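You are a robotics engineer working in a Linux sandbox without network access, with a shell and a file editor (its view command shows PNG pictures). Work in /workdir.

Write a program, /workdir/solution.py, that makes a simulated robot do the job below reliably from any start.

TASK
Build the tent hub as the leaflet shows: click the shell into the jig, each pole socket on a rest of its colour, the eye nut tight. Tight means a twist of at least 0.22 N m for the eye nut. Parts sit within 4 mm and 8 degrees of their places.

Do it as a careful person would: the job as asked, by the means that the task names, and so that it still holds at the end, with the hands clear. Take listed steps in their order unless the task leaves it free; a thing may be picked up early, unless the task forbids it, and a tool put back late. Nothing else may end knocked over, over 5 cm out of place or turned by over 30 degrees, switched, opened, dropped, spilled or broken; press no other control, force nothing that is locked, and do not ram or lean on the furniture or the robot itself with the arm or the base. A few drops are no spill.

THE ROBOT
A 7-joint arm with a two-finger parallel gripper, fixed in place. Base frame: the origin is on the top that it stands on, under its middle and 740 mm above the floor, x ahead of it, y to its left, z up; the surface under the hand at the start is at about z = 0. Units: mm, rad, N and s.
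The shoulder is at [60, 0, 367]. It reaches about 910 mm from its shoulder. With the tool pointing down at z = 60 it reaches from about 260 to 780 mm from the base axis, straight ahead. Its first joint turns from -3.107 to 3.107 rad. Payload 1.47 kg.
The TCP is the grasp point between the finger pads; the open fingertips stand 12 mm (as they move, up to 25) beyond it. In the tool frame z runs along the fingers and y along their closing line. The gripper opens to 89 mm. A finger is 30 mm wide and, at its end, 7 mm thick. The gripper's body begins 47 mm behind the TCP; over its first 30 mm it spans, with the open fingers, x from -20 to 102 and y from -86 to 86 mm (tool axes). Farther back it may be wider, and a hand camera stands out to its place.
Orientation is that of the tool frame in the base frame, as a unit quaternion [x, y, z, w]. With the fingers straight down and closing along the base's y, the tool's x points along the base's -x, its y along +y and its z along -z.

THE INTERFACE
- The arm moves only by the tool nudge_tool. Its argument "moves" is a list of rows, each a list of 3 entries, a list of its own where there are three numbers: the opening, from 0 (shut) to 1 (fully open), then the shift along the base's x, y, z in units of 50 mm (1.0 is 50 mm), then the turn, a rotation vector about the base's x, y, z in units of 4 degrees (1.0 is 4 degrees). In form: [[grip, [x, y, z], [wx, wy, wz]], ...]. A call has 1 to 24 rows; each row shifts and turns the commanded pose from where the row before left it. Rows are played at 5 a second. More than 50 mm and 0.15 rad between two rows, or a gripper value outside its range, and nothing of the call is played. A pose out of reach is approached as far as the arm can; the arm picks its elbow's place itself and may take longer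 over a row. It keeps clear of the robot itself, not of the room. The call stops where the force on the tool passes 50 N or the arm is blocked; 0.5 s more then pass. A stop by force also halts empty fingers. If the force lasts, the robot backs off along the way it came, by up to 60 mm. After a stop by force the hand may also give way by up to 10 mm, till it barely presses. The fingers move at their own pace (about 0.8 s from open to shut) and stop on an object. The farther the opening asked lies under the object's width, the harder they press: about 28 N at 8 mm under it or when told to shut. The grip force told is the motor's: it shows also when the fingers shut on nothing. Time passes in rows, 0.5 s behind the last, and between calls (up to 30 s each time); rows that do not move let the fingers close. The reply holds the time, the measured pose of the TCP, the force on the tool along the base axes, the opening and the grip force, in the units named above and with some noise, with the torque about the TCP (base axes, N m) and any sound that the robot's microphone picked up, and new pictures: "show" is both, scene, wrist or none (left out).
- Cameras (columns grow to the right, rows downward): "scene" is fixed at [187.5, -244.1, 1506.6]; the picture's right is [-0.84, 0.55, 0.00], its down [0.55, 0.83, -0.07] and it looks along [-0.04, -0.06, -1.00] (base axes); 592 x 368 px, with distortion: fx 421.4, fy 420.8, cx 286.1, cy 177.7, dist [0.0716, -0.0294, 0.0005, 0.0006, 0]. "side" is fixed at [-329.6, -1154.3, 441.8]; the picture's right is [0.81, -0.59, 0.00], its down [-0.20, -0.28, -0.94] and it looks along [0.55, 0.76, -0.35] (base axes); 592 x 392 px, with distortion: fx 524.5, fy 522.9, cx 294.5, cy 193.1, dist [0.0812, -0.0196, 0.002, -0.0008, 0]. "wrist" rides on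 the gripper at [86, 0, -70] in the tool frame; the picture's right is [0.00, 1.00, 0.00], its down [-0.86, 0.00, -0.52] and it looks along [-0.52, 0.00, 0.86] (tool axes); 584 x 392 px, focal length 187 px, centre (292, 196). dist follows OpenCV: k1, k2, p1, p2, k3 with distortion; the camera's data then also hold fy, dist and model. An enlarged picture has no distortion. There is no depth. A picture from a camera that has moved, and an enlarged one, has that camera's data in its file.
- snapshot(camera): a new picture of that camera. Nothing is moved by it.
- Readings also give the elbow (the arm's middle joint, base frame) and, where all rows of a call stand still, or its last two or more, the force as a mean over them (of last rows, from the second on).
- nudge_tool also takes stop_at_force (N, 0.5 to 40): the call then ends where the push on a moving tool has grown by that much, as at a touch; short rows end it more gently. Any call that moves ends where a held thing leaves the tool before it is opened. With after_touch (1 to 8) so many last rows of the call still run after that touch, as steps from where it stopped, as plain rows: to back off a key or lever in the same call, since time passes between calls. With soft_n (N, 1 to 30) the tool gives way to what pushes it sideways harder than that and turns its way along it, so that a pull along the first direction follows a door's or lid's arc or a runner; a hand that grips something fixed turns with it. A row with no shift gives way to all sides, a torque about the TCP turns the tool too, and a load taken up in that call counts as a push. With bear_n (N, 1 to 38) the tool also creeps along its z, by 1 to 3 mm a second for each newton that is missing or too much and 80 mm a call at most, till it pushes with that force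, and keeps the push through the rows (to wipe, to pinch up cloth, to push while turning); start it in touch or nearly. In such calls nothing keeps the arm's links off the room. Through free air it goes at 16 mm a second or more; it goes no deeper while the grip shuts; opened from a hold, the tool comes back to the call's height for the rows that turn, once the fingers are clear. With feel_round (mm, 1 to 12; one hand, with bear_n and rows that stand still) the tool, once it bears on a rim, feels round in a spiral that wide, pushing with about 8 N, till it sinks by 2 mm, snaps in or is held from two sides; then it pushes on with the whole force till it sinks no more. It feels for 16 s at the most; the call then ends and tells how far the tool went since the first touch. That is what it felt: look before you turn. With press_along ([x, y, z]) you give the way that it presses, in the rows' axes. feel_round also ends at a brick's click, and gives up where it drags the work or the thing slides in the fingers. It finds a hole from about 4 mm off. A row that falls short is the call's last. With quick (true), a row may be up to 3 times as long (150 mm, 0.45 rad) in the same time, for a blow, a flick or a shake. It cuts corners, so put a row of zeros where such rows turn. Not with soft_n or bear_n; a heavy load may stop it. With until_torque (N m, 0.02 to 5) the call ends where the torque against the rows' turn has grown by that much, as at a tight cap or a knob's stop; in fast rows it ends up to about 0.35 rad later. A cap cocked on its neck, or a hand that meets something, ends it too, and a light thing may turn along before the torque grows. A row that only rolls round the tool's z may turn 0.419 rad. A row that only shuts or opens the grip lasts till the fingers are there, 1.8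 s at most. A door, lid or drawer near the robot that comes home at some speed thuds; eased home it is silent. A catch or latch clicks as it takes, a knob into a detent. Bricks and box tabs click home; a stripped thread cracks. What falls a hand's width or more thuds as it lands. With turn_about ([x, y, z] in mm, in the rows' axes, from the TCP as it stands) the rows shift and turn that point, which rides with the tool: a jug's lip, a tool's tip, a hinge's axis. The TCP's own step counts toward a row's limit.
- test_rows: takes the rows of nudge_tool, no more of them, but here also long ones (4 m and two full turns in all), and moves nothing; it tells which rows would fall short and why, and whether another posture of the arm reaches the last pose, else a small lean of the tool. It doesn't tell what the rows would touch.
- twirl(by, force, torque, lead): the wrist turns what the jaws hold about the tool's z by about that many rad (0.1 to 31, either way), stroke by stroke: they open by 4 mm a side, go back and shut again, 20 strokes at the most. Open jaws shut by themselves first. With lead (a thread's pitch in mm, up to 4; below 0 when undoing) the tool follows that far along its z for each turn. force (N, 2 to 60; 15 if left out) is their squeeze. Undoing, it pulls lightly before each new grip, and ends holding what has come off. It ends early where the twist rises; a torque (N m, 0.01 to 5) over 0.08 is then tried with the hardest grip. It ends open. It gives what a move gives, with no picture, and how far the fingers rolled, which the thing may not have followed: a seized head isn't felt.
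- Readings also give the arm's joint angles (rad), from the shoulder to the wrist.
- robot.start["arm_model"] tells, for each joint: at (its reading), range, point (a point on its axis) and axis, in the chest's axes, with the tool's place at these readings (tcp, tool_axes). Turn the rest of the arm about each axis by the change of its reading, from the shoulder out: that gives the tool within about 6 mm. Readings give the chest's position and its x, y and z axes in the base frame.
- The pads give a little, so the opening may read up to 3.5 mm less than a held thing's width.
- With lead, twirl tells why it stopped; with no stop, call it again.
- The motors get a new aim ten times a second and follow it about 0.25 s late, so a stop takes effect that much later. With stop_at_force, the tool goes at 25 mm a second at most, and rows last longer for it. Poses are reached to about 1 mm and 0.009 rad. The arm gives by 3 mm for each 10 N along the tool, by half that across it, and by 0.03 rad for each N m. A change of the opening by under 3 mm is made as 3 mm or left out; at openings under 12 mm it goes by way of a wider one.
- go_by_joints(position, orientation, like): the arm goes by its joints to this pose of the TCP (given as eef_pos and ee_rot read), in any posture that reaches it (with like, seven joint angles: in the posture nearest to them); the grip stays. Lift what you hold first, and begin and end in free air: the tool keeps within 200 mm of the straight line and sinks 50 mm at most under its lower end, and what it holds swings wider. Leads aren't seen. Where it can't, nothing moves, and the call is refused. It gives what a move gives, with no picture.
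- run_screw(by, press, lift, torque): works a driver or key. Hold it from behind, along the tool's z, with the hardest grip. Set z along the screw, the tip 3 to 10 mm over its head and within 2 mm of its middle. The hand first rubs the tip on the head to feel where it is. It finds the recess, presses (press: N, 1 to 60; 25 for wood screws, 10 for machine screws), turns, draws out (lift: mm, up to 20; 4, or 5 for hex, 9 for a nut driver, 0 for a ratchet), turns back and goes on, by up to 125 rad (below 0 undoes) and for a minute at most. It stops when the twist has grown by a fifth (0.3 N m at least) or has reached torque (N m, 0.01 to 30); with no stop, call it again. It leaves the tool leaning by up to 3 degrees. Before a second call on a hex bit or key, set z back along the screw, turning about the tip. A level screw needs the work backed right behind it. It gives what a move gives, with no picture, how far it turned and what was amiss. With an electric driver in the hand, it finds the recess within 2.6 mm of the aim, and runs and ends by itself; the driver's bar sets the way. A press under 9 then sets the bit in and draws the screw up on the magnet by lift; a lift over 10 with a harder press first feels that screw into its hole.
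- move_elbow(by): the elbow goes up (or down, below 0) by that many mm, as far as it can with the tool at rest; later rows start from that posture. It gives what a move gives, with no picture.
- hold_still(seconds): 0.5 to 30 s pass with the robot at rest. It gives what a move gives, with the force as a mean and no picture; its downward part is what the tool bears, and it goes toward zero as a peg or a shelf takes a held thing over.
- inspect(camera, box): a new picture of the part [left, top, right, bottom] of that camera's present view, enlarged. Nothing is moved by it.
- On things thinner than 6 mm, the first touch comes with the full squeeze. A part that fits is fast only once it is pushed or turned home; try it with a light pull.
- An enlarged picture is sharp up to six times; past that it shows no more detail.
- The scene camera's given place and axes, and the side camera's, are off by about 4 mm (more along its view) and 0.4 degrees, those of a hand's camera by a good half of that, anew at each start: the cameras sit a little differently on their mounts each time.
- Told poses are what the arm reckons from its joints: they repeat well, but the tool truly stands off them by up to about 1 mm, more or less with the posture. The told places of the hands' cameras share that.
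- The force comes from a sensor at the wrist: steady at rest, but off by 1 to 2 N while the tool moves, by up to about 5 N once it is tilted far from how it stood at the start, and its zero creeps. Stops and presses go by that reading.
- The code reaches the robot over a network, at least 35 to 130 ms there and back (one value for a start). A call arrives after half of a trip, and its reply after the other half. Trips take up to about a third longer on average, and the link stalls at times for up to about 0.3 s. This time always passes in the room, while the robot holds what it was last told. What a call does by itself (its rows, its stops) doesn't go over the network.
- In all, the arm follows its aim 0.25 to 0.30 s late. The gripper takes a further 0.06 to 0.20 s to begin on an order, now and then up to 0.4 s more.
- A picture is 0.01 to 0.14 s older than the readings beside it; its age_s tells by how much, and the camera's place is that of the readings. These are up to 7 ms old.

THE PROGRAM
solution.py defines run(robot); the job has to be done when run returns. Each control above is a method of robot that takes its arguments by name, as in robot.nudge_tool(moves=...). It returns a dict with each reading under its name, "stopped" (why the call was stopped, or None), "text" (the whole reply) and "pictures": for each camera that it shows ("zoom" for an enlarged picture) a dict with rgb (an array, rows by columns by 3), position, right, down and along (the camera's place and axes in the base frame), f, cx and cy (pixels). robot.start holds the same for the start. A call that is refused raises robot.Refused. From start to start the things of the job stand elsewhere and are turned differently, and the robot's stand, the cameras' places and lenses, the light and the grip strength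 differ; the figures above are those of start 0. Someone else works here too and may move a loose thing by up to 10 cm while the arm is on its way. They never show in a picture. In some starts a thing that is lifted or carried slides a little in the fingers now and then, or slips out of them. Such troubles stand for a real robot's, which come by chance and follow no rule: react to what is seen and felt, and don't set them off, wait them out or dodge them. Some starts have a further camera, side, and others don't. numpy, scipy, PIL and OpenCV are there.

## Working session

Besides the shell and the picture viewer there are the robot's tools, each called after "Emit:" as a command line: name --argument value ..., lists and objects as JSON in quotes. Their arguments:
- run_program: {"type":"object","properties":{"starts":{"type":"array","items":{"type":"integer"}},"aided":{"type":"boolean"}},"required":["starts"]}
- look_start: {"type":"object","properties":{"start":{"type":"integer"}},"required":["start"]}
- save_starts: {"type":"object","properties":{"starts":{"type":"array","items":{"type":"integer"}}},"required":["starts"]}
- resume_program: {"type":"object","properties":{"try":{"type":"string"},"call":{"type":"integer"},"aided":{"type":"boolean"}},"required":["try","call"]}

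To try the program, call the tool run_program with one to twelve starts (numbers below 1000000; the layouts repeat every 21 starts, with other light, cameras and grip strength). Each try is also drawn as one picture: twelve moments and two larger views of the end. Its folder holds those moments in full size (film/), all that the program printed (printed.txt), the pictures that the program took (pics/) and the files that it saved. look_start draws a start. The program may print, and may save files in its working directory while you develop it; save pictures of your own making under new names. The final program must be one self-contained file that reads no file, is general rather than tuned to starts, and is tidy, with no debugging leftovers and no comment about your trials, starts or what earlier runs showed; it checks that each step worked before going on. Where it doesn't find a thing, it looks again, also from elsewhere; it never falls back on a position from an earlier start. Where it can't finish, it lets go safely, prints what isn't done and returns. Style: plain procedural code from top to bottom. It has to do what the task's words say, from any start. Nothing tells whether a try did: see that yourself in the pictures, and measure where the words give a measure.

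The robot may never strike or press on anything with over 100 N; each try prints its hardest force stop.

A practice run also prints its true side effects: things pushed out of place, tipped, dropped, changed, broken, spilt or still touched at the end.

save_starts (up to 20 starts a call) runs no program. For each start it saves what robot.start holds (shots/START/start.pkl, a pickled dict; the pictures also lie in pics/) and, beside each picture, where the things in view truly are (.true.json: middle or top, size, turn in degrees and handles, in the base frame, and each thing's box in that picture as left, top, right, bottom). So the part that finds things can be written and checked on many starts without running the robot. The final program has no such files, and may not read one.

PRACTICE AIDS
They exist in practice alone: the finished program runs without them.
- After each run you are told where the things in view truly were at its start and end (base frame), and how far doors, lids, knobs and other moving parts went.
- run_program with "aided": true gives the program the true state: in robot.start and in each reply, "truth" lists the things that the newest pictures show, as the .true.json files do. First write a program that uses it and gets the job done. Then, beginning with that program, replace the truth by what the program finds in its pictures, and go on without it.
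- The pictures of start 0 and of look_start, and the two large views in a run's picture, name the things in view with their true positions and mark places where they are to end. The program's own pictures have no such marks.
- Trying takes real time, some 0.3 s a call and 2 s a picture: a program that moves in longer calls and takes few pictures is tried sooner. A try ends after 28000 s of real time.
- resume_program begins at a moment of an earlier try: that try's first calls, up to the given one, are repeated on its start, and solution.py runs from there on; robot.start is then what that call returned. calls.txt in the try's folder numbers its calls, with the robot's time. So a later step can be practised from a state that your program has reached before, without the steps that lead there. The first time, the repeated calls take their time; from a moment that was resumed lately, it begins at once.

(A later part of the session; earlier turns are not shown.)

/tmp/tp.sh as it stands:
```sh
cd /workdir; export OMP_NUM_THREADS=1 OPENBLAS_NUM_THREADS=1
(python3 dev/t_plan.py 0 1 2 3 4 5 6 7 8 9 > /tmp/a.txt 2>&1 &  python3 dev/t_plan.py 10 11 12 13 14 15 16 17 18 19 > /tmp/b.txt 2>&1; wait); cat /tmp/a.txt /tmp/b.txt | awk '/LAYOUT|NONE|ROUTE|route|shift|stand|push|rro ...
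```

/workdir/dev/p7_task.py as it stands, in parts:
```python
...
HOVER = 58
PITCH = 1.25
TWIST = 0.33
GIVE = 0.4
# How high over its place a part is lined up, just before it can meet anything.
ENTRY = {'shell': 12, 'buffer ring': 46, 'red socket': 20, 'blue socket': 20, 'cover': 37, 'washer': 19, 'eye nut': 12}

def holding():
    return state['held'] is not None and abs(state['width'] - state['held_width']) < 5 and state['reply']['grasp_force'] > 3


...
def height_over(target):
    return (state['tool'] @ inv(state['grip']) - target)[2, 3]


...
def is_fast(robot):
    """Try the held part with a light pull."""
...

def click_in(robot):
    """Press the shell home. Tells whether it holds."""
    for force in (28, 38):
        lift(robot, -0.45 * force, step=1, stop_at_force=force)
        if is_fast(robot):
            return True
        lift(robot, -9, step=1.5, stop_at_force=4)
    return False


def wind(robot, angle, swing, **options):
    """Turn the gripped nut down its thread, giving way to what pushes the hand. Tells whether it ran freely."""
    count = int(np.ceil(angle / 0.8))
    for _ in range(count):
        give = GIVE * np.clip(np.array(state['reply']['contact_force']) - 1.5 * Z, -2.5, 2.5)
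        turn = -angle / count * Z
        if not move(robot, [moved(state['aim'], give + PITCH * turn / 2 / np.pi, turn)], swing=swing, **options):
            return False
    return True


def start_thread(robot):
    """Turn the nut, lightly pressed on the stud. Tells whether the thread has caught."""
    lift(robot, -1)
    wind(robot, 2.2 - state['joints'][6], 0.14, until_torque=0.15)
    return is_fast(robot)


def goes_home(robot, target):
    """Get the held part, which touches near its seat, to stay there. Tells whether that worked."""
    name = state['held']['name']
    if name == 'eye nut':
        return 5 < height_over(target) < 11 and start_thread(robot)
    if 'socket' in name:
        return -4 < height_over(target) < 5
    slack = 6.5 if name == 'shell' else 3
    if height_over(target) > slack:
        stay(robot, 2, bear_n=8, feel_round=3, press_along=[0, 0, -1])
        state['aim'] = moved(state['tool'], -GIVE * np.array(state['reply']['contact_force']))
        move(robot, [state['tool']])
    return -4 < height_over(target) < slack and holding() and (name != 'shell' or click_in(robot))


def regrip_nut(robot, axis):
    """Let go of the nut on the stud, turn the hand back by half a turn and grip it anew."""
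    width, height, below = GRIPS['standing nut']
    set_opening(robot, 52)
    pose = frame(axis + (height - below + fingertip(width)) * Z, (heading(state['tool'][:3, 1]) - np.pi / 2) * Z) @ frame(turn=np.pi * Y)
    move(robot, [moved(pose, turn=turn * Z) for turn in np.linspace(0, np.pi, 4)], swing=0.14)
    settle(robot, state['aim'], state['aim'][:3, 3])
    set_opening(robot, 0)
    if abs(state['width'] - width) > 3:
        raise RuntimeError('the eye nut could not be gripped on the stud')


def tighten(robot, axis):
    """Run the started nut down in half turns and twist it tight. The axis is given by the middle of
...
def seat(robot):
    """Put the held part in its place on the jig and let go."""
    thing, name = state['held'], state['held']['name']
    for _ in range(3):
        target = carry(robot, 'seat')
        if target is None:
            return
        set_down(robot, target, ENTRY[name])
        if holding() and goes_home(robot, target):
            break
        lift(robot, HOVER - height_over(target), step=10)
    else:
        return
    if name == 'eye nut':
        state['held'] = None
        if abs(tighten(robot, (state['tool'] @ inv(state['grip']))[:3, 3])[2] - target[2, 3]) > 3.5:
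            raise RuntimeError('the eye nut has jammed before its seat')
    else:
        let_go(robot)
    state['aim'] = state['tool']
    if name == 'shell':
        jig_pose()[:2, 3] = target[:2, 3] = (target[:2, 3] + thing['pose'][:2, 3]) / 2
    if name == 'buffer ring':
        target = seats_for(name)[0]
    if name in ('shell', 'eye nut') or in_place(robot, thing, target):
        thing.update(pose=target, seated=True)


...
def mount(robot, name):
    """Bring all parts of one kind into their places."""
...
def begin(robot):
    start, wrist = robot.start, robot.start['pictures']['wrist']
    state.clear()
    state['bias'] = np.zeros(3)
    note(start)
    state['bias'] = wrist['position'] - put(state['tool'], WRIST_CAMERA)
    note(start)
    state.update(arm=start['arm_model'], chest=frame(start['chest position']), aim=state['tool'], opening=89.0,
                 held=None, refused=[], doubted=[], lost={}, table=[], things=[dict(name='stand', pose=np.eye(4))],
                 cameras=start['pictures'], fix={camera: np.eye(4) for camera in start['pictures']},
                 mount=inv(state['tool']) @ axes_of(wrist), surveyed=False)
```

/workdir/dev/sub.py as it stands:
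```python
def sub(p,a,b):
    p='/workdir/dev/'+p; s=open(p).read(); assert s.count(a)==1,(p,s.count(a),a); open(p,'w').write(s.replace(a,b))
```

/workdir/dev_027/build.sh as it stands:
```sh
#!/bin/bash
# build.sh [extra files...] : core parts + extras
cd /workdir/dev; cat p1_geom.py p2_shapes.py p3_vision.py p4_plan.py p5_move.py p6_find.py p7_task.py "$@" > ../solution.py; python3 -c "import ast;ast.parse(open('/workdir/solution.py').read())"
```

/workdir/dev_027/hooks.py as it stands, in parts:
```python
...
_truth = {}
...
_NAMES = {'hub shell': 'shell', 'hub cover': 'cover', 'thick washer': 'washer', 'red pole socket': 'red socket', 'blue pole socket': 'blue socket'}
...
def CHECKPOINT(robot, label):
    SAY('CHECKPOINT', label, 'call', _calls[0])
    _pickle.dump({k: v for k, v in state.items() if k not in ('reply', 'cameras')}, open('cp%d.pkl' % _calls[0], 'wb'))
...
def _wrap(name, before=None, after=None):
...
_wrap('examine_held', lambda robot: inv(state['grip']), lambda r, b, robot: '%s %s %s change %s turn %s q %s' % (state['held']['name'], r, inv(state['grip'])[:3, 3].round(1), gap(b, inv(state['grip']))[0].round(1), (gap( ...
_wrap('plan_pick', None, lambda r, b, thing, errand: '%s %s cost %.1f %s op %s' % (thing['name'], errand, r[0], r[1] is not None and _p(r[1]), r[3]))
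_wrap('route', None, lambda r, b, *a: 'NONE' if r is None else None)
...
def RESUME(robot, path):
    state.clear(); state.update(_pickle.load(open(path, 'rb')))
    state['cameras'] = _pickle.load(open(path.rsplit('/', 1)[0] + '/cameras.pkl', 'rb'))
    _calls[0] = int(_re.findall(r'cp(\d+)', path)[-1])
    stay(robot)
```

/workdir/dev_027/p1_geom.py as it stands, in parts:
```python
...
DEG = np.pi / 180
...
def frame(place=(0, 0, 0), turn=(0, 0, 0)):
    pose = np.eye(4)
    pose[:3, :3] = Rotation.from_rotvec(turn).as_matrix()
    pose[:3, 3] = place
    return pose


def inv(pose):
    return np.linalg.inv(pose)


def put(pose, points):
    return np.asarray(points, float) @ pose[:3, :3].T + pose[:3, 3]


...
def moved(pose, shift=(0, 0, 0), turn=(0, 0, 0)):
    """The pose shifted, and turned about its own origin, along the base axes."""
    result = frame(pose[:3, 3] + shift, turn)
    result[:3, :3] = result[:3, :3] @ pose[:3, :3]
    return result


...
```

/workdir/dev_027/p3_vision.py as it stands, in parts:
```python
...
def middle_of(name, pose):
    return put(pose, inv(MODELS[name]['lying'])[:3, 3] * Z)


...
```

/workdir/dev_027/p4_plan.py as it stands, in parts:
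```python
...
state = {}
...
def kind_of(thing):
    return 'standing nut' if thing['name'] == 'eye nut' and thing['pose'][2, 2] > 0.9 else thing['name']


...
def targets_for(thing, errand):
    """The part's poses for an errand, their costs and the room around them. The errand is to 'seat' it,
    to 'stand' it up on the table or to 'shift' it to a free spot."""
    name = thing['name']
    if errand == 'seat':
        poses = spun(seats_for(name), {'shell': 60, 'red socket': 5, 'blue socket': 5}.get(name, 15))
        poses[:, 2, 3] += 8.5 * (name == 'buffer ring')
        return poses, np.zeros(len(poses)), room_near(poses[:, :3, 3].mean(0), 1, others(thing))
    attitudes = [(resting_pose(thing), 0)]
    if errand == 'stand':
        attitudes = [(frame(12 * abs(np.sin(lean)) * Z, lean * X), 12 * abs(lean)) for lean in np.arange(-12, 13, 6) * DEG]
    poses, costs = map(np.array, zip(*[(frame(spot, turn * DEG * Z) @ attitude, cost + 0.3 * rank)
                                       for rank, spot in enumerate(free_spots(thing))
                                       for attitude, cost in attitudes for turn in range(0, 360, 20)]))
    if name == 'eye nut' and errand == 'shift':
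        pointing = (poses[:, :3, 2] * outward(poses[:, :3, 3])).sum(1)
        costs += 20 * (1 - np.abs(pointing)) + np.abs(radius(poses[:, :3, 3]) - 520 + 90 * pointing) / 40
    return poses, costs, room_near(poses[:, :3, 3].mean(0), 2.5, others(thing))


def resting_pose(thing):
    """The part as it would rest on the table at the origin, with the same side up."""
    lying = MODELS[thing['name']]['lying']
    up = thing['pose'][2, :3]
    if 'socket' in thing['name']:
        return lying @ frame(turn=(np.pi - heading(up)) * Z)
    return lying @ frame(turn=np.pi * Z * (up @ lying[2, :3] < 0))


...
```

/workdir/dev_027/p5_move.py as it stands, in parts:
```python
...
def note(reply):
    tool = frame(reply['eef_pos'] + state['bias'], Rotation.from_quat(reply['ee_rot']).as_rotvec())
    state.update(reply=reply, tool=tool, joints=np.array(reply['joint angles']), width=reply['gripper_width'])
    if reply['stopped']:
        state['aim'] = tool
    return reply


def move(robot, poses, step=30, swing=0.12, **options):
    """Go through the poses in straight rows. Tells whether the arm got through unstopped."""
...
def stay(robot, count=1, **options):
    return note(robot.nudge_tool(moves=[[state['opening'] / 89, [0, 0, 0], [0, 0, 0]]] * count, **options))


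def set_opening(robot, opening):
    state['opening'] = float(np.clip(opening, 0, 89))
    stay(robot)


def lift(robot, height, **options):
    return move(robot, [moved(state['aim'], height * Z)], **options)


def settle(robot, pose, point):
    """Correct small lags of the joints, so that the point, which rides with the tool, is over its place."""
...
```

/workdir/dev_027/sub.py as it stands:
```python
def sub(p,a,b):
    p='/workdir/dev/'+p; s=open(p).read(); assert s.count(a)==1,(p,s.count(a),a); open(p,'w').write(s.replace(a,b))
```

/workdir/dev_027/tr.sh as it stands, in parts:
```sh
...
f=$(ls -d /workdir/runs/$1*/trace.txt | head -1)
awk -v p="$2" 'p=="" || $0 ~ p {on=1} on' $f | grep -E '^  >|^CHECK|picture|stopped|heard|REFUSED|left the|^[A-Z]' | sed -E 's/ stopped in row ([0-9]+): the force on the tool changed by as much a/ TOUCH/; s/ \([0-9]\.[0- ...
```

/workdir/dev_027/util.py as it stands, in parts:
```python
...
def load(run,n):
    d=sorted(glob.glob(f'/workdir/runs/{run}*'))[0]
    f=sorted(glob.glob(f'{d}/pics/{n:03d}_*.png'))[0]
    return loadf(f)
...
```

```bash
cd /workdir/dev; python3 - <<'E'
from sub import sub
sub('p7_task.py',"""{'shell': 12, 'buffer ring': 46, 'red socket': 20, 'blue socket': 20, 'cover': 37, 'washer': 19, 'eye nut': 12}""",
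"""{'shell': 17, 'buffer ring': 51, 'red socket': 24, 'blue socket': 24, 'cover': 42, 'washer': 24, 'eye nut': 18}""")
sub('p7_task.py',"""    if name == 'eye nut':
        return 5 < height_over(target) < 11 and start_thread(robot)
    if 'socket' in name:
        return -4 < height_over(target) < 5
""","""    if name == 'eye nut':
        if height_over(target) < 4:
            return False
        state['grip'] = frame((height_over(target) - THREAD) * Z) @ state['grip']
        return start_thread(robot)
    if 'socket' in name:
        return -4 < height_over(target) < 7
""")
sub('p7_task.py',"return -4 < height_over(target) < slack and holding()","return height_over(target) < slack and holding()")
sub('p7_task.py',"PITCH = 1.25\n","PITCH = 1.25\nTHREAD = 8.2\n")
sub('p7_task.py',"""        if abs(tighten(robot, (state['tool'] @ inv(state['grip']))[:3, 3])[2] - target[2, 3]) > 3.5:
            raise RuntimeError('the eye nut has jammed before its seat')
""","""        end = tighten(robot, (state['tool'] @ inv(state['grip']))[:3, 3])
        set_opening(robot, 52)
        lift(robot, HOVER, step=12)
        if abs(end[2] - target[2, 3]) > 3.5:
            raise RuntimeError('the eye nut has jammed before its seat')
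""")
sub('p4_plan.py',"""    if 'socket' in thing['name']:
        return lying @""","""    if kind_of(thing) == 'standing nut':
        return np.eye(4)
    if 'socket' in thing['name']:
        return lying @""")
sub('p4_plan.py',"if name == 'eye nut' and errand == 'shift':","if kind_of(thing) == 'eye nut' and errand == 'shift':")
s=open('hooks.py').read()
s=s.replace("_wrap('plan_pick'","""def _slide(b):
    name = state['held']['name']; out = ''
    for t in _truth.get('last') or []:
        mid = middle_of(name, state['tool'] @ b) if name != 'eye nut' else put(state['tool'] @ b, 25.7 * Z)
        if _NAMES.get(t['name'], t['name']) == name and np.linalg.norm(np.array(t['centre']) - mid) < 45:
            d = np.array(t['centre']) - mid
            out += ' TRUE d %s tool %s tilt %s tooltilt %.0f' % (d.round(1), (d @ state['tool'][:3, :3]).round(1), t.get('tilt'), np.arccos(-state['tool'][2, 2]) / DEG)
    return out
_wrap('examine_held', lambda robot: inv(state['grip']), lambda r, b, robot: _slide(b) or None)
_wrap('tighten', None, lambda r, b, robot, axis: 'end %s' % r.round(1))
_wrap('plan_pick'""",1)
open('hooks.py','w').write(s)
E
cat > x10.py <<'E'
def run(robot):
    RESUME(robot,'/workdir/runs/027_start6/cp225.pkl')
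    mount(robot,'eye nut')
    CHECKPOINT(robot,'done')
E
./build.sh x10.py hooks.py
```

```text
(no output)
```

Emit:
resume_program --try "027_start6" --call 225

```text
start 6: the program ran to its end; ended at 703 s after 137 calls; force stops 0; side effects: none; picture: runs/028_start6/film.png
truly, at the start (base frame, mm): buffer ring middle [340.0, -245.0, 9.0], turned 107.0 degrees; blue pole socket middle [167.0, 258.0, 9.0], turned 18.0 degrees; blue pole socket middle [246.0, -198.0, 9.0], turned -160.0 degrees; blue pole socket middle [482.0, 48.0, 9.0], turned -46.0 degrees; blue pole socket middle [359.0, 173.0, 9.0], turned 145.0 degrees; red pole socket middle [238.0, 89.0, 17.0], turned 45.0 degrees; red pole socket middle [322.0, 4.0, 17.0], turned 45.0 degrees; hub cover middle [741.0, -476.0, 9.0], turned -134.0 degrees; thick washer middle [667.0, -414.0, 4.0], turned 58.0 degrees; hub shell middle [683.0, -229.0, 33.0], turned -106.0 degrees; eye nut middle [439.0, -356.0, 9.0], turned 11.0 degrees; socket rest middle [283.0, 50.0, 9.0], turned -45.0 degrees; leaflet middle [780.0, -3.0, 133.0], turned -46.0 degrees
truly, at the end (base frame, mm): buffer ring middle [488.0, -149.0, 26.0], turned 136.0 degrees; blue pole socket middle [554.0, -131.0, 26.0], turned 15.0 degrees; blue pole socket middle [438.0, -100.0, 26.0], turned 135.0 degrees; blue pole socket middle [536.0, -197.0, 26.0], turned -45.0 degrees; blue pole socket middle [506.0, -82.0, 26.0], turned 75.0 degrees; red pole socket middle [421.0, -167.0, 26.0], turned -165.0 degrees; red pole socket middle [471.0, -215.0, 26.0], turned -105.0 degrees; hub cover middle [488.0, -149.0, 45.0], turned -120.0 degrees; thick washer middle [488.0, -149.0, 58.0], turned 73.0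 degrees; hub shell middle [488.0, -148.0, 38.0], turned -105.0 degrees; eye nut middle [488.0, -148.0, 88.0], turned 105.0 degrees; socket rest middle [283.0, 50.0, 9.0], turned -45.0 degrees; leaflet middle [780.0, -3.0, 133.0], turned -46.0 degrees
```

```bash
cd /workdir; awk '/set_down/{n++} n>=1' runs/028_start6/trace.txt | sed -E "s/ stopped in row ([0-9]+): the force on the tool changed by as much a/ TOUCH/; s/\{'until_torque': //; s/mean force.*//; s/nudge //" | cut -c1-100 | awk 'NR<28 || NR>88'; python3 - <<'E'
import re,numpy as np
F=[eval(m) for m in re.findall(r' F (\[.*?\])',open('/workdir/runs/028_start6/trace.txt').read())]
F=np.array(F); print(np.sort(np.hypot(F[:,0],F[:,1]))[-10:], F[:,2].min(),F[:,2].max())
E
```

```text
  > set_down left 7.9 part [ 487.2 -148.8   69.3] tilt 0.1 yaw 120.1 target [ 487.4 -149.3   61.4] t
243 1  t434 [ 487.9 -147.8  115.2] F [-1.3, 0.4, 2.9] T -0.01 w 8.0 28.1   
244 6 0.15} t436 [ 488.2 -147.7  115.1] F [1.9, 1.7, 0.4] T 0.03 w 8.0 27.4   
245 6 0.15} t437 [ 488.7 -147.6  114.9] F [0.2, 0.9, 0.7] T 0.0 w 8.0 28.0   
246 6 0.15} t439 [ 488.7 -147.8  114.7] F [1.1, -1.7, 2.0] T 0.0 w 8.0 27.9   
247 6 0.15} t441 [ 488.6 -148.   114.5] F [-0.5, -1.8, 1.4] T 0.01 w 8.0 27.8   
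248 6 0.15} t443 [ 488.3 -148.2  114.1] F [-0.3, -0.4, 0.6] T 0.0 w 8.0 27.4   
249 6 0.15} t445 [ 488.1 -148.   113.9] F [-3.1, 1.5, 4.0] T 0.03 w 8.0 27.7   
250 4  t446 [ 488.1 -148.   113.9] F [-1.4, 2.1, -4.7] T 0.02 w 8.0 27.5   
251 1  t447 [ 488.1 -148.   113.9] F [-1.8, 1.5, -0.7] T 0.01 w 8.0 28.1   
252 1  t448 [ 488.7 -148.4  114.4] F [0.0, 0.5, 0.1] T -0.01 w 51.7 0.0   
253 24  t454 [ 488.6 -149.   114.8] F [-0.6, 0.3, 0.4] T -0.01 w 51.7 0.1   
254 1  t455 [ 488.5 -148.5  114.7] F [-0.4, 0.0, -0.3] T 0.0 w 51.7 0.1   
255 1  t456 [ 488.4 -148.7  114.6] F [-0.3, -0.1, -0.1] T -0.01 w 51.7 0.1   
256 1  t456 [ 488.3 -147.1  114.5] F [-0.2, 0.3, 0.1] T 0.0 w 51.7 0.1   
257 1  t457 [ 488.3 -147.2  114.6] F [-0.2, 0.3, 0.2] T 0.0 w 51.7 0.0   
258 1  t459 [ 488.3 -148.   114.3] F [-0.2, -1.2, 0.1] T 0.03 w 8.0 27.5   
259 12 0.1} t462 [ 488.4 -148.   114.1] F [-1.4, 0.8, 2.9] T 0.03 w 8.0 28.0   
260 12 0.1} t465 [ 488.3 -148.1  114. ] F [-0.4, 0.6, 0.6] T 0.01 w 8.0 28.2   
261 12 0.1} t468 [ 488.2 -148.   113.8] F [1.8, -1.3, 0.2] T 0.02 w 8.0 27.7   
262 12 0.1} t471 [ 488.3 -147.9  113.7] F [-1.7, 0.5, 3.4] T 0.01 w 8.0 28.0   
263 1  t472 [ 488.8 -148.2  113.4] F [-0.3, 0.6, 0.1] T -0.01 w 52.0 0.1   
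264 24  t478 [ 488.5 -148.5  113.9] F [-0.1, 0.7, 0.3] T 0.0 w 52.0 0.1   
265 1  t479 [ 488.3 -148.6  113.7] F [-0.4, 0.4, 0.6] T -0.01 w 52.0 0.2   
266 1  t480 [ 488.3 -148.6  113.6] F [-0.4, 0.4, 0.7] T 0.0 w 52.0 0.1   
267 1  t480 [ 489.1 -147.8  113.3] F [-0.4, 0.2, 0.5] T 0.0 w 52.0 0.0   
268 1  t481 [ 487.4 -147.7  113.3] F [0.3, 0.1, 0.4] T 0.0 w 52.0 0.0   
330 12 0.1} t644 [ 488.2 -147.6  109.1] F [-0.3, 0.3, 0.9] T 0.02 w 8.0 28.1   
331 12 0.1} t647 [ 488.3 -147.6  108.9] F [-1.0, 1.3, 2.9] T 0.02 w 8.0 27.8   
332 12 0.1} t650 [ 488.3 -147.7  108.7] F [1.7, -1.4, 0.3] T 0.04 w 8.0 27.7   
333 1  t652 [ 487.7 -146.8  108.9] F [-0.1, 0.6, 0.0] T 0.0 w 51.7 0.0   
334 24  t657 [ 488.4 -148.9  109.3] F [-0.4, -0.2, 0.1] T 0.0 w 51.7 0.0   
335 1  t658 [ 488.5 -148.4  109. ] F [-0.2, 0.3, 0.4] T 0.0 w 51.7 0.1   
336 1  t659 [ 487.9 -147.5  108.9] F [-0.2, 0.5, 0.4] T 0.0 w 51.7 0.2   
337 1  t660 [ 488.4 -147.9  110.1] F [-0.7, 1.0, 3.0] T 0.01 w 8.0 27.9   
338 12 0.1} t663 [ 488.4 -147.9  109.9] F [2.2, -1.0, 0.2] T 0.03 w 8.0 28.0   
339 12 0.1} t666 [ 488.4 -147.9  109.7] F [-0.1, 0.3, 0.3] T 0.0 w 8.0 27.7   
340 12 0.1} t670 [ 488.2 -147.9  109.4] F [-1.3, 1.2, 3.1] T 0.03 w 8.0 27.5   
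341 12 0.1} t672 [ 488.1 -147.8  109.2] F [-1.1, -0.3, 0.6] T 0.01 w 8.0 27.9   
342 1  t674 [ 488.3 -147.7  109.2] F [-0.5, 0.1, 0.4] T 0.0 w 51.7 0.1   
343 24  t679 [ 488.7 -147.9  108.7] F [-0.3, 0.3, 0.2] T 0.0 w 51.7 0.0   
344 1  t680 [ 488.5 -148.3  108.7] F [-0.1, 0.1, 0.1] T -0.01 w 51.7 0.0   
345 1  t681 [ 488.4 -148.4  108.6] F [-0.4, 0.2, 0.2] T 0.0 w 51.7 0.1   
346 1  t682 [ 488.4 -148.4  108.6] F [-0.3, 0.3, 0.2] T 0.0 w 51.7 0.1   
347 1  t683 [ 488.3 -146.8  108.7] F [-0.4, 0.0, 0.3] T 0.0 w 51.7 0.0   
348 1  t684 [ 488.5 -147.6  108.5] F [1.4, -1.5, 0.4] T -0.01 w 8.0 28.0   
349 12 0.1} t688 [ 488.6 -147.9  108.3] F [-0.5, 0.8, 0.6] T 0.02 w 8.0 28.3   
350 12 0.1} t691 [ 488.4 -148.1  108.1] F [-0.6, 0.5, 0.7] T 0.07 w 8.0 28.0   
351 12 0.1} t692 [ 488.3 -148.1  108.1] F [0.5, 0.1, 0.8] T -0.15 w 8.0 27.9  stopped in row 4: the 
352 1  t693 [ 488.3 -148.1  108.1] F [-0.2, 0.3, 0.4] T 0.17 w 8.0 28.5   
353 1  t694 [ 488.3 -148.1  108.1] F [-1.4, 0.5, 3.2] T 0.2 w 8.0 28.2   
354 1  t695 [ 488.3 -148.1  108.1] F [-0.2, 0.1, 0.7] T 0.19 w 8.0 27.8   
355 1  t696 [ 488.3 -148.1  108.1] F [1.6, -1.7, 0.1] T 0.21 w 8.0 28.0   
356 1  t697 [ 488.3 -148.1  108.1] F [-1.0, 0.3, 3.0] T 0.22 w 8.0 28.3   
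357 1  t698 [ 488.3 -148.1  108.1] F [-0.1, -0.3, 0.7] T 0.23 w 8.0 27.7   
358 1  t698 [ 488.3 -148.1  108.1] F [-1.4, 0.2, 3.3] T 0.25 w 8.0 27.5   
359 1  t699 [ 488.2 -148.1  108. ] F [1.6, 1.3, 0.3] T 0.26 w 8.0 27.7   
360 1  t700 [ 488.2 -148.1  108. ] F [0.5, 0.8, 0.4] T 0.32 w 8.0 28.3   
  > tighten end [ 487.4 -148.6   62.5] (0.5s)
361 1  t702 [ 488.2 -148.5  107.9] F [-0.4, 0.3, 0.5] T 0.0 w 52.0 0.1   
362 5  t703 [ 488.1 -147.9  165.3] F [-0.4, 0.6, 0.3] T -0.01 w 52.0 0.1   
CHECKPOINT done call 362
[2.52388589 2.52388589 2.52388589 2.54950976 2.62488095 2.78028775
 2.81780056 3.23882695 3.44383507 3.58468967] -4.7 4.3
```

```bash
cd /workdir/dev; python3 - <<'E'
from sub import sub
sub('p7_task.py',"    settle(robot, state['aim'], state['aim'][:3, 3])\n","")
sub('p7_task.py',"give = GIVE * np.clip(np.array(state['reply']['contact_force']) - 1.5 * Z, -2.5, 2.5)","give = GIVE / 2 * np.clip(np.array(state['reply']['contact_force']) - 1.5 * Z, -4, 4)")
E
cat > x11.py <<'E'
def RESUME2(robot,path,opening):
    state.clear(); state.update(_pickle.load(open(path, 'rb')))
    state['cameras'] = _pickle.load(open('/workdir/runs/027_start6/cameras.pkl', 'rb'))
    state['opening']=opening; stay(robot); state['aim']=state['tool']
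def run(robot):
    RESUME2(robot,'/workdir/runs/028_start6/cp362.pkl',0)
    for i in range(10):
        lift(robot,1)
        if 'pop' in state['reply']['text']: break
    for i in range(3): lift(robot,-1)
    for i in range(30):
        lift(robot,-1)
        if 'snap' in state['reply']['text'] or state['reply']['contact_force'][2]>44: break
    lift(robot,6,step=1)
    set_opening(robot,52); lift(robot,60)
E
./build.sh x11.py hooks.py; uptime
```

```text
 12:13:24 up  4:50,  0 users,  load average: 0.00, 0.01, 0.01
```

Emit:
resume_program --try "028_start6" --call 360

```text
start 6: the program ran to its end; ended at 721 s after 21 calls; force stops 0; side effects: none; picture: runs/029_start6/film.png
truly, at the start (base frame, mm): buffer ring middle [340.0, -245.0, 9.0], turned 107.0 degrees; blue pole socket middle [167.0, 258.0, 9.0], turned 18.0 degrees; blue pole socket middle [246.0, -198.0, 9.0], turned -160.0 degrees; blue pole socket middle [482.0, 48.0, 9.0], turned -46.0 degrees; blue pole socket middle [359.0, 173.0, 9.0], turned 145.0 degrees; red pole socket middle [238.0, 89.0, 17.0], turned 45.0 degrees; red pole socket middle [322.0, 4.0, 17.0], turned 45.0 degrees; hub cover middle [741.0, -476.0, 9.0], turned -134.0 degrees; thick washer middle [667.0, -414.0, 4.0], turned 58.0 degrees; hub shell middle [683.0, -229.0, 33.0], turned -106.0 degrees; eye nut middle [439.0, -356.0, 9.0], turned 11.0 degrees; socket rest middle [283.0, 50.0, 9.0], turned -45.0 degrees; leaflet middle [780.0, -3.0, 133.0], turned -46.0 degrees
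truly, at the end (base frame, mm): blue pole socket middle [554.0, -131.0, 26.0], turned 15.0 degrees; blue pole socket middle [438.0, -99.0, 26.0], turned 135.0 degrees; blue pole socket middle [536.0, -198.0, 26.0], turned -45.0 degrees; blue pole socket middle [506.0, -82.0, 26.0], turned 76.0 degrees; red pole socket middle [421.0, -167.0, 26.0], turned -165.0 degrees; red pole socket middle [471.0, -215.0, 26.0], turned -105.0 degrees; hub cover middle [488.0, -149.0, 45.0], turned -120.0 degrees; thick washer middle [488.0, -149.0, 58.0], turned 73.0 degrees; hub shell middle [488.0, -148.0, 38.0], turned -105.0 degrees; eye nut middle [488.0, -148.0, 88.0], turned 104.0 degrees; socket rest middle [283.0, 50.0, 9.0], turned -45.0 degrees; leaflet middle [780.0, -3.0, 133.0], turned -46.0 degrees
```

```bash
cd /workdir; cut -c1-130 runs/029_start6/trace.txt
```

```text
1 nudge 1  t701 [ 488.6 -148.2  108. ] F [0.0, 0.4, 0.5] T 0.25 w 8.0 27.8   mean force: [0.27, 0.57, 0.38]
2 nudge 1  t702 [ 488.6 -148.2  108. ] F [0.5, -0.1, 0.2] T 0.14 w 8.0 27.8   
3 nudge 1  t703 [ 488.6 -148.2  108. ] F [1.3, -0.4, -2.7] T 0.13 w 8.0 27.5   
4 nudge 1  t704 [ 488.6 -148.2  108. ] F [2.4, -0.8, -5.5] T 0.11 w 8.0 28.1   
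5 nudge 1  t705 [ 488.6 -148.2  108. ] F [3.4, -1.4, -8.0] T 0.11 w 8.0 28.3   
6 nudge 1  t706 [ 488.2 -148.2  112. ] F [-0.4, -0.1, -4.1] T -0.01 w 8.0 27.8   heard: pop
7 nudge 1  t707 [ 488.  -148.   111.6] F [-0.2, 0.4, -3.6] T -0.01 w 8.0 27.8   
8 nudge 1  t708 [ 488.2 -148.1  110.4] F [-0.2, 0.0, -3.6] T -0.01 w 8.0 28.2   
9 nudge 1  t708 [ 488.1 -148.   109.2] F [-0.4, 0.4, -2.7] T 0.0 w 8.0 27.8   
10 nudge 1  t710 [ 488.2 -148.   109.2] F [-0.5, 0.3, 0.0] T 0.0 w 8.0 27.3   
11 nudge 1  t711 [ 488.3 -148.   109.2] F [-1.3, 0.8, 3.0] T 0.0 w 8.0 27.9   
12 nudge 1  t712 [ 488.5 -148.1  109.1] F [-1.8, 1.1, 5.5] T 0.01 w 8.0 28.1   
13 nudge 1  t712 [ 488.9 -148.4  109.1] F [-2.8, 1.2, 8.0] T 0.0 w 8.0 28.2   
14 nudge 1  t713 [ 489.  -148.4  109.1] F [-2.7, 0.6, 9.6] T 0.02 w 8.0 27.5   
15 nudge 1  t714 [ 489.1 -148.4  109. ] F [-3.9, 1.1, 12.3] T 0.04 w 8.0 27.8   
16 nudge 1  t715 [ 489.2 -148.5  109. ] F [-4.4, 1.1, 14.6] T 0.04 w 8.0 28.0   
17 nudge 1  t716 [ 489.6 -148.4  108.9] F [-5.0, 1.4, 17.1] T 0.03 w 8.0 27.7   
18 nudge 1  t717 [ 488.4 -148.2  108. ] F [-8.1, 2.4, 18.4] T 0.03 w 8.0 28.2   heard: snap
19 nudge 6  t718 [ 488.4 -148.2  108. ] F [-1.4, 0.4, 3.3] T 0.0 w 8.0 27.8   
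20 nudge 1  t720 [ 488.1 -148.1  106.5] F [-0.3, 0.0, 0.4] T 0.0 w 52.0 0.1   mean force: [-0.46, 0.2, 1.04]
21 nudge 2  t721 [ 488.2 -148.3  166.8] F [-0.3, 0.4, 0.4] T -0.01 w 52.0 0.0   
```

```bash
cd /workdir/dev; python3 - <<'E'
from sub import sub
s=open('p7_task.py').read()
a=s.index('def click_in('); b=s.index('def wind(')
s=s[:a]+'''def click_in(robot):
    """Press the shell home, giving way to the side, till it snaps in. Tells whether it holds."""
    for _ in range(20):
        move(robot, [moved(state['aim'], GIVE * state['force'] * [1, 1, 0] - 1.5 * Z)])
        if state['clicked'] or state['force'][2] > 36:
            break
    return is_fast(robot)


'''+s[b:]
s=s.replace("GIVE = 0.4\n","GIVE = 0.2\n")
s=s.replace("GIVE / 2 * np.clip(np.array(state['reply']['contact_force']) - 1.5 * Z, -4, 4)","GIVE * np.clip(state['force'] - 1.5 * Z, -4, 4)")
s=s.replace("-GIVE * np.array(state['reply']['contact_force']))","-2 * GIVE * state['force'])")
s=s.replace("""        set_opening(robot, 52)
        lift(robot, HOVER, step=12)
        if abs(end""","""        holds = state['clicked'] or click_in(robot)
        set_opening(robot, 52)
        lift(robot, HOVER, step=12)
        if not holds:
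            raise RuntimeError('the shell has come loose from the jig')
        if abs(end""")
s=s.replace("    state['bias'] = np.zeros(3)\n","    state.update(bias=np.zeros(3), clicked=False)\n")
open('p7_task.py','w').write(s)
sub('p5_move.py',"""    state.update(reply=reply, tool=tool, joints=np.array(reply['joint angles']), width=reply['gripper_width'])
""","""    heard = reply['text'].partition('heard:')[2]
    state.update(reply=reply, tool=tool, joints=np.array(reply['joint angles']), width=reply['gripper_width'],
                 force=np.array(reply['contact_force']), clicked='snap' in heard or state['clicked'] and 'pop' not in heard)
""")
E
tail -32 ../runs/027_start5/trace.txt | sed -E "s/ stopped in row ([0-9]+): the force on the tool changed by as much a/ TOUCH/" | cut -c1-170; python3 -c "
import pickle; s=pickle.load(open('/workdir/shots/0/start.pkl','rb')); print(s.keys()); print(s['text'][:200])"
```

```text
  > in_place red socket True q 0.59 off [ 0.3  0.5 -0. ] turn [0.3 0.1 0.1] (0.0s)
  > plan_pick red socket seat cost inf False op None (1.2s)
  > plan_pick red socket shift cost 5.7 [179.3  -0.9  31.6] tilt 28.0 yaw 20.8 op 29.8 (0.6s)
CHECKPOINT handle red socket call 94
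  > plan_pick red socket shift cost 5.7 [179.3  -0.9  31.6] tilt 28.0 yaw 20.8 op 29.8 (0.7s)
95 nudge 3  t190 [ 287.4 -125.7  105.2] F [0.2, 0.1, 0.0] T 0.0 w 30.0 0.1   
96 go_by   t193 [249.4  -1.   89.1] F [0.2, -0.3, -0.1] T -0.03 w 30.0 0.0 [ 0.3   0.08 -0.19  2.82 -0.16  0.73 -0.11]  
97 nudge 3  t194 [180.2  -0.2  88.8] F [-0.1, 0.3, 0.2] T 0.01 w 30.0 0.1   
98 nudge 1  t195 [180.3  -0.5  88.7] F [0.2, 0.1, 0.2] T -0.01 w 30.0 0.0   mean force: [0.16, 0.1, 0.12]
99 picture 33 wrist zoom 2.0
  > refit red socket q 0.53 [173.   -3.6   8.9] tilt 89.5 yaw 21.3 moved [ 1.   0.1 -0. ] (0.4s)
  > plan_pick red socket shift cost 5.7 [180.3  -0.7  31.6] tilt 28.0 yaw 21.3 op 29.8 (0.7s)
100 nudge 1  t197 [181.6  -0.4  88.6] F [-0.1, 0.1, 0.3] T 0.0 w 30.0 0.1   
101 nudge 4 {'stop_at_force': 6} t199 [181.3   0.1  51.1] F [0.3, 0.1, 0.1] T 0.0 w 30.0 0.0   
102 nudge 7 {'stop_at_force': 5} t201 [180.9  -0.3  30.8] F [0.1, 0.2, 0.2] T 0.01 w 30.0 0.0   
103 nudge 1  t202 [180.7  -0.3  30.9] F [0.0, 0.1, 0.5] T 0.0 w 17.9 27.8   mean force: [0.06, 0.17, 0.35]
104 nudge 4  t203 [180.6  -0.2  65.9] F [0.4, 0.0, -0.3] T -0.01 w 17.9 27.7   
  > pick red socket shift True (2.1s)
  > route NONE (3.2s)
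  > route NONE (3.1s)
  > route NONE (3.3s)
  > route NONE (3.7s)
  > route NONE (3.9s)
  > route NONE (3.9s)
  > route NONE (3.7s)
  > route NONE (3.7s)
  > route NONE (3.9s)
  > route NONE (3.7s)
105 nudge 14 {'stop_at_force': 4} t236 [181.4  -0.1  31. ] F [0.2, -0.2, 0.8] T 0.0 w 17.9 28.4  TOUCH 
106 nudge 1  t237 [181.3  -0.1  31. ] F [0.1, 0.0, 0.1] T 0.0 w 26.0 0.2   mean force: [0.12, 0.01, 0.3]
107 nudge 5  t238 [180.2  -0.8  88.5] F [0.1, 0.0, -0.2] T -0.01 w 26.0 0.0   
108 nudge 5  t240 [180.7  -0.2 219.4] F [0.1, 0.0, -0.2] T -0.01 w 26.0 0.0   
dict_keys(['stopped', 'text', 'time_s', 'eef_pos', 'ee_rot', 'contact_force', 'torque', 'gripper_width', 'grasp_force', 'joint angles', 'elbow', 'chest position', 'chest axes', 'pictures', 'arm_model'])
time_s: 0.0
eef_pos: [280.6, -316.4, 267.4]
ee_rot: [0.001, 1.0, -0.001, 0.0]
contact_force: [0.0, 0.0, 0.0]
torque: [0.0, 0.0, 0.0]
gripper_width: 88.9
grasp_force: 0.1
joint angles: [-1.04, -0.204, 
```

```bash
cd /workdir; time bash /tmp/tp.sh | grep -B1 -E "NONE|ROUTE|route|push" | grep -v "^--" | cut -c1-130
```

```text
LAYOUT 1
      route legs 1 h 202 
      route legs 1 h 212 held
LAYOUT 2
      NO ROUTE
      route legs 3 h 220 held
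  eye nut     stand r=564 c  8.8 op 12 tilt 48 roll   0 j [ 0.33  1.17 -0.69  2.2   0.27 -0.52  0.92] | tilt 44 cost 4.2  1.2s
      route legs 3 h 90 held
  eye nut     stand r=482 c  7.3 op 12 tilt 40 roll  -0 j [-0.51  1.1   0.01  1.25  0.01  1.49  0.02] | tilt 64 cost 4.0  0.9s
      route legs 3 h 95 held
  red socket  shift r=613 c  9.3 op  6 tilt  0 roll   0 j [-0.64  0.94  0.    1.55  0.    0.65  1.4 ] | tilt 0 cost 0.0  2.0s
  eye nut     push [ 329. -168.   15.] [-0.53  0.85  0.  ] z 43 tilt 36 roll -17 j [-0.67  0.8   0.07  2.85 -0.05 -1.13  0.41]
  eye nut     stand r=293 c  7.4 op 12 tilt 40 roll  -0 j [ 0.18  0.59 -0.27  2.36 -0.35  0.81 -0.33] | tilt 64 cost 4.0  0.9s
      route legs 3 h 95 held
  red socket  shift r=120 c  5.7 op 12 tilt 28 roll   0 j [ 0.32  0.28 -0.18  2.99 -0.16  0.36 -0.06] | tilt 28 cost 0.7  2.7s
      NO ROUTE
LAYOUT 7
      NO ROUTE
      NO ROUTE
LAYOUT 9
  blue socket push [423. -23.   9.] [0.54 0.84 0.  ] z 28 tilt  0 roll   0 j [-0.26  0.42 -0.    2.68 -0.    0.04 -1.25]
  eye nut     shift r=674 c  3.4 op 12 tilt  0 roll  -0 j [-0.13  1.15 -0.    1.14 -0.    0.86  0.98] | tilt 0 cost 1.4  1.0s
      route legs 1 h 211 held
  eye nut     stand r=448 c  7.4 op 12 tilt 40 roll  -0 j [0.6  0.98 0.03 1.48 0.04 1.37 0.09] | tilt 58 cost 4.1  0.9s
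      route legs 3 h 85 held
  blue socket shift r=183 c 12.0 op  6 tilt 42 roll  -5 j [ 0.92  0.46 -0.02  2.57 -0.04  0.85 -0.15] | tilt 42 cost 1.9  1.4s
      NO ROUTE
  red socket  seat r=364 c  9.5 op 12 tilt 35 roll  -5 j [0.5  0.62 0.27 2.21 0.35 0.83 0.31] | tilt 37 cost 3.8  0.7s
  eye nut     push [591. 353.  15.] [ 0.72 -0.69  0.  ] z 28 tilt  0 roll   0 j [ 0.69  1.    0.    1.43  0.    0.72 -0.12]
LAYOUT 14
      NO ROUTE
      NO ROUTE
  eye nut     push [ 864. -209.   15.] [-0.91 -0.42  0.  ] z 53 tilt 36 roll -28 j [-0.24  1.27  0.    1.12  0.01  0.13  0.89]
  eye nut     push [ 819. -230.   15.] [-0.91 -0.42  0.  ] z 38 tilt 36 roll -27 j [-0.22  1.28 -0.03  1.14 -0.    0.09  0.92]
  eye nut     stand r=779 c  7.5 op 12 tilt 40 roll  -0 j [-1.4   1.49  0.45  0.73  0.32  0.67  1.71] | tilt 64 cost 3.8  0.9s
      NO ROUTE
LAYOUT 16
      route legs 1 h 217 
      route legs 2 h 212 held
  eye nut     stand r=503 c  7.3 op 12 tilt 40 roll  -0 j [-0.77  1.18  0.04  1.1   0.05  1.56  0.11] | tilt 58 cost 4.1  1.0s
      route legs 3 h 85 held
  eye nut     stand r=479 c  7.3 op 12 tilt 40 roll  -0 j [-0.83  1.08  0.02  1.28  0.02  1.47  0.05] | tilt 58 cost 4.1  0.8s
      route legs 3 h 85 held
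LAYOUT 18
      NO ROUTE
      NO ROUTE
  blue socket push [167. 244.   9.] [ 0.14 -0.99  0.  ] z 39 tilt  0 roll   0 j [ 1.26  0.35 -0.    2.74 -0.    0.05  1.12]
real	3m27.800s
user	6m33.574s
sys	0m12.865s
```

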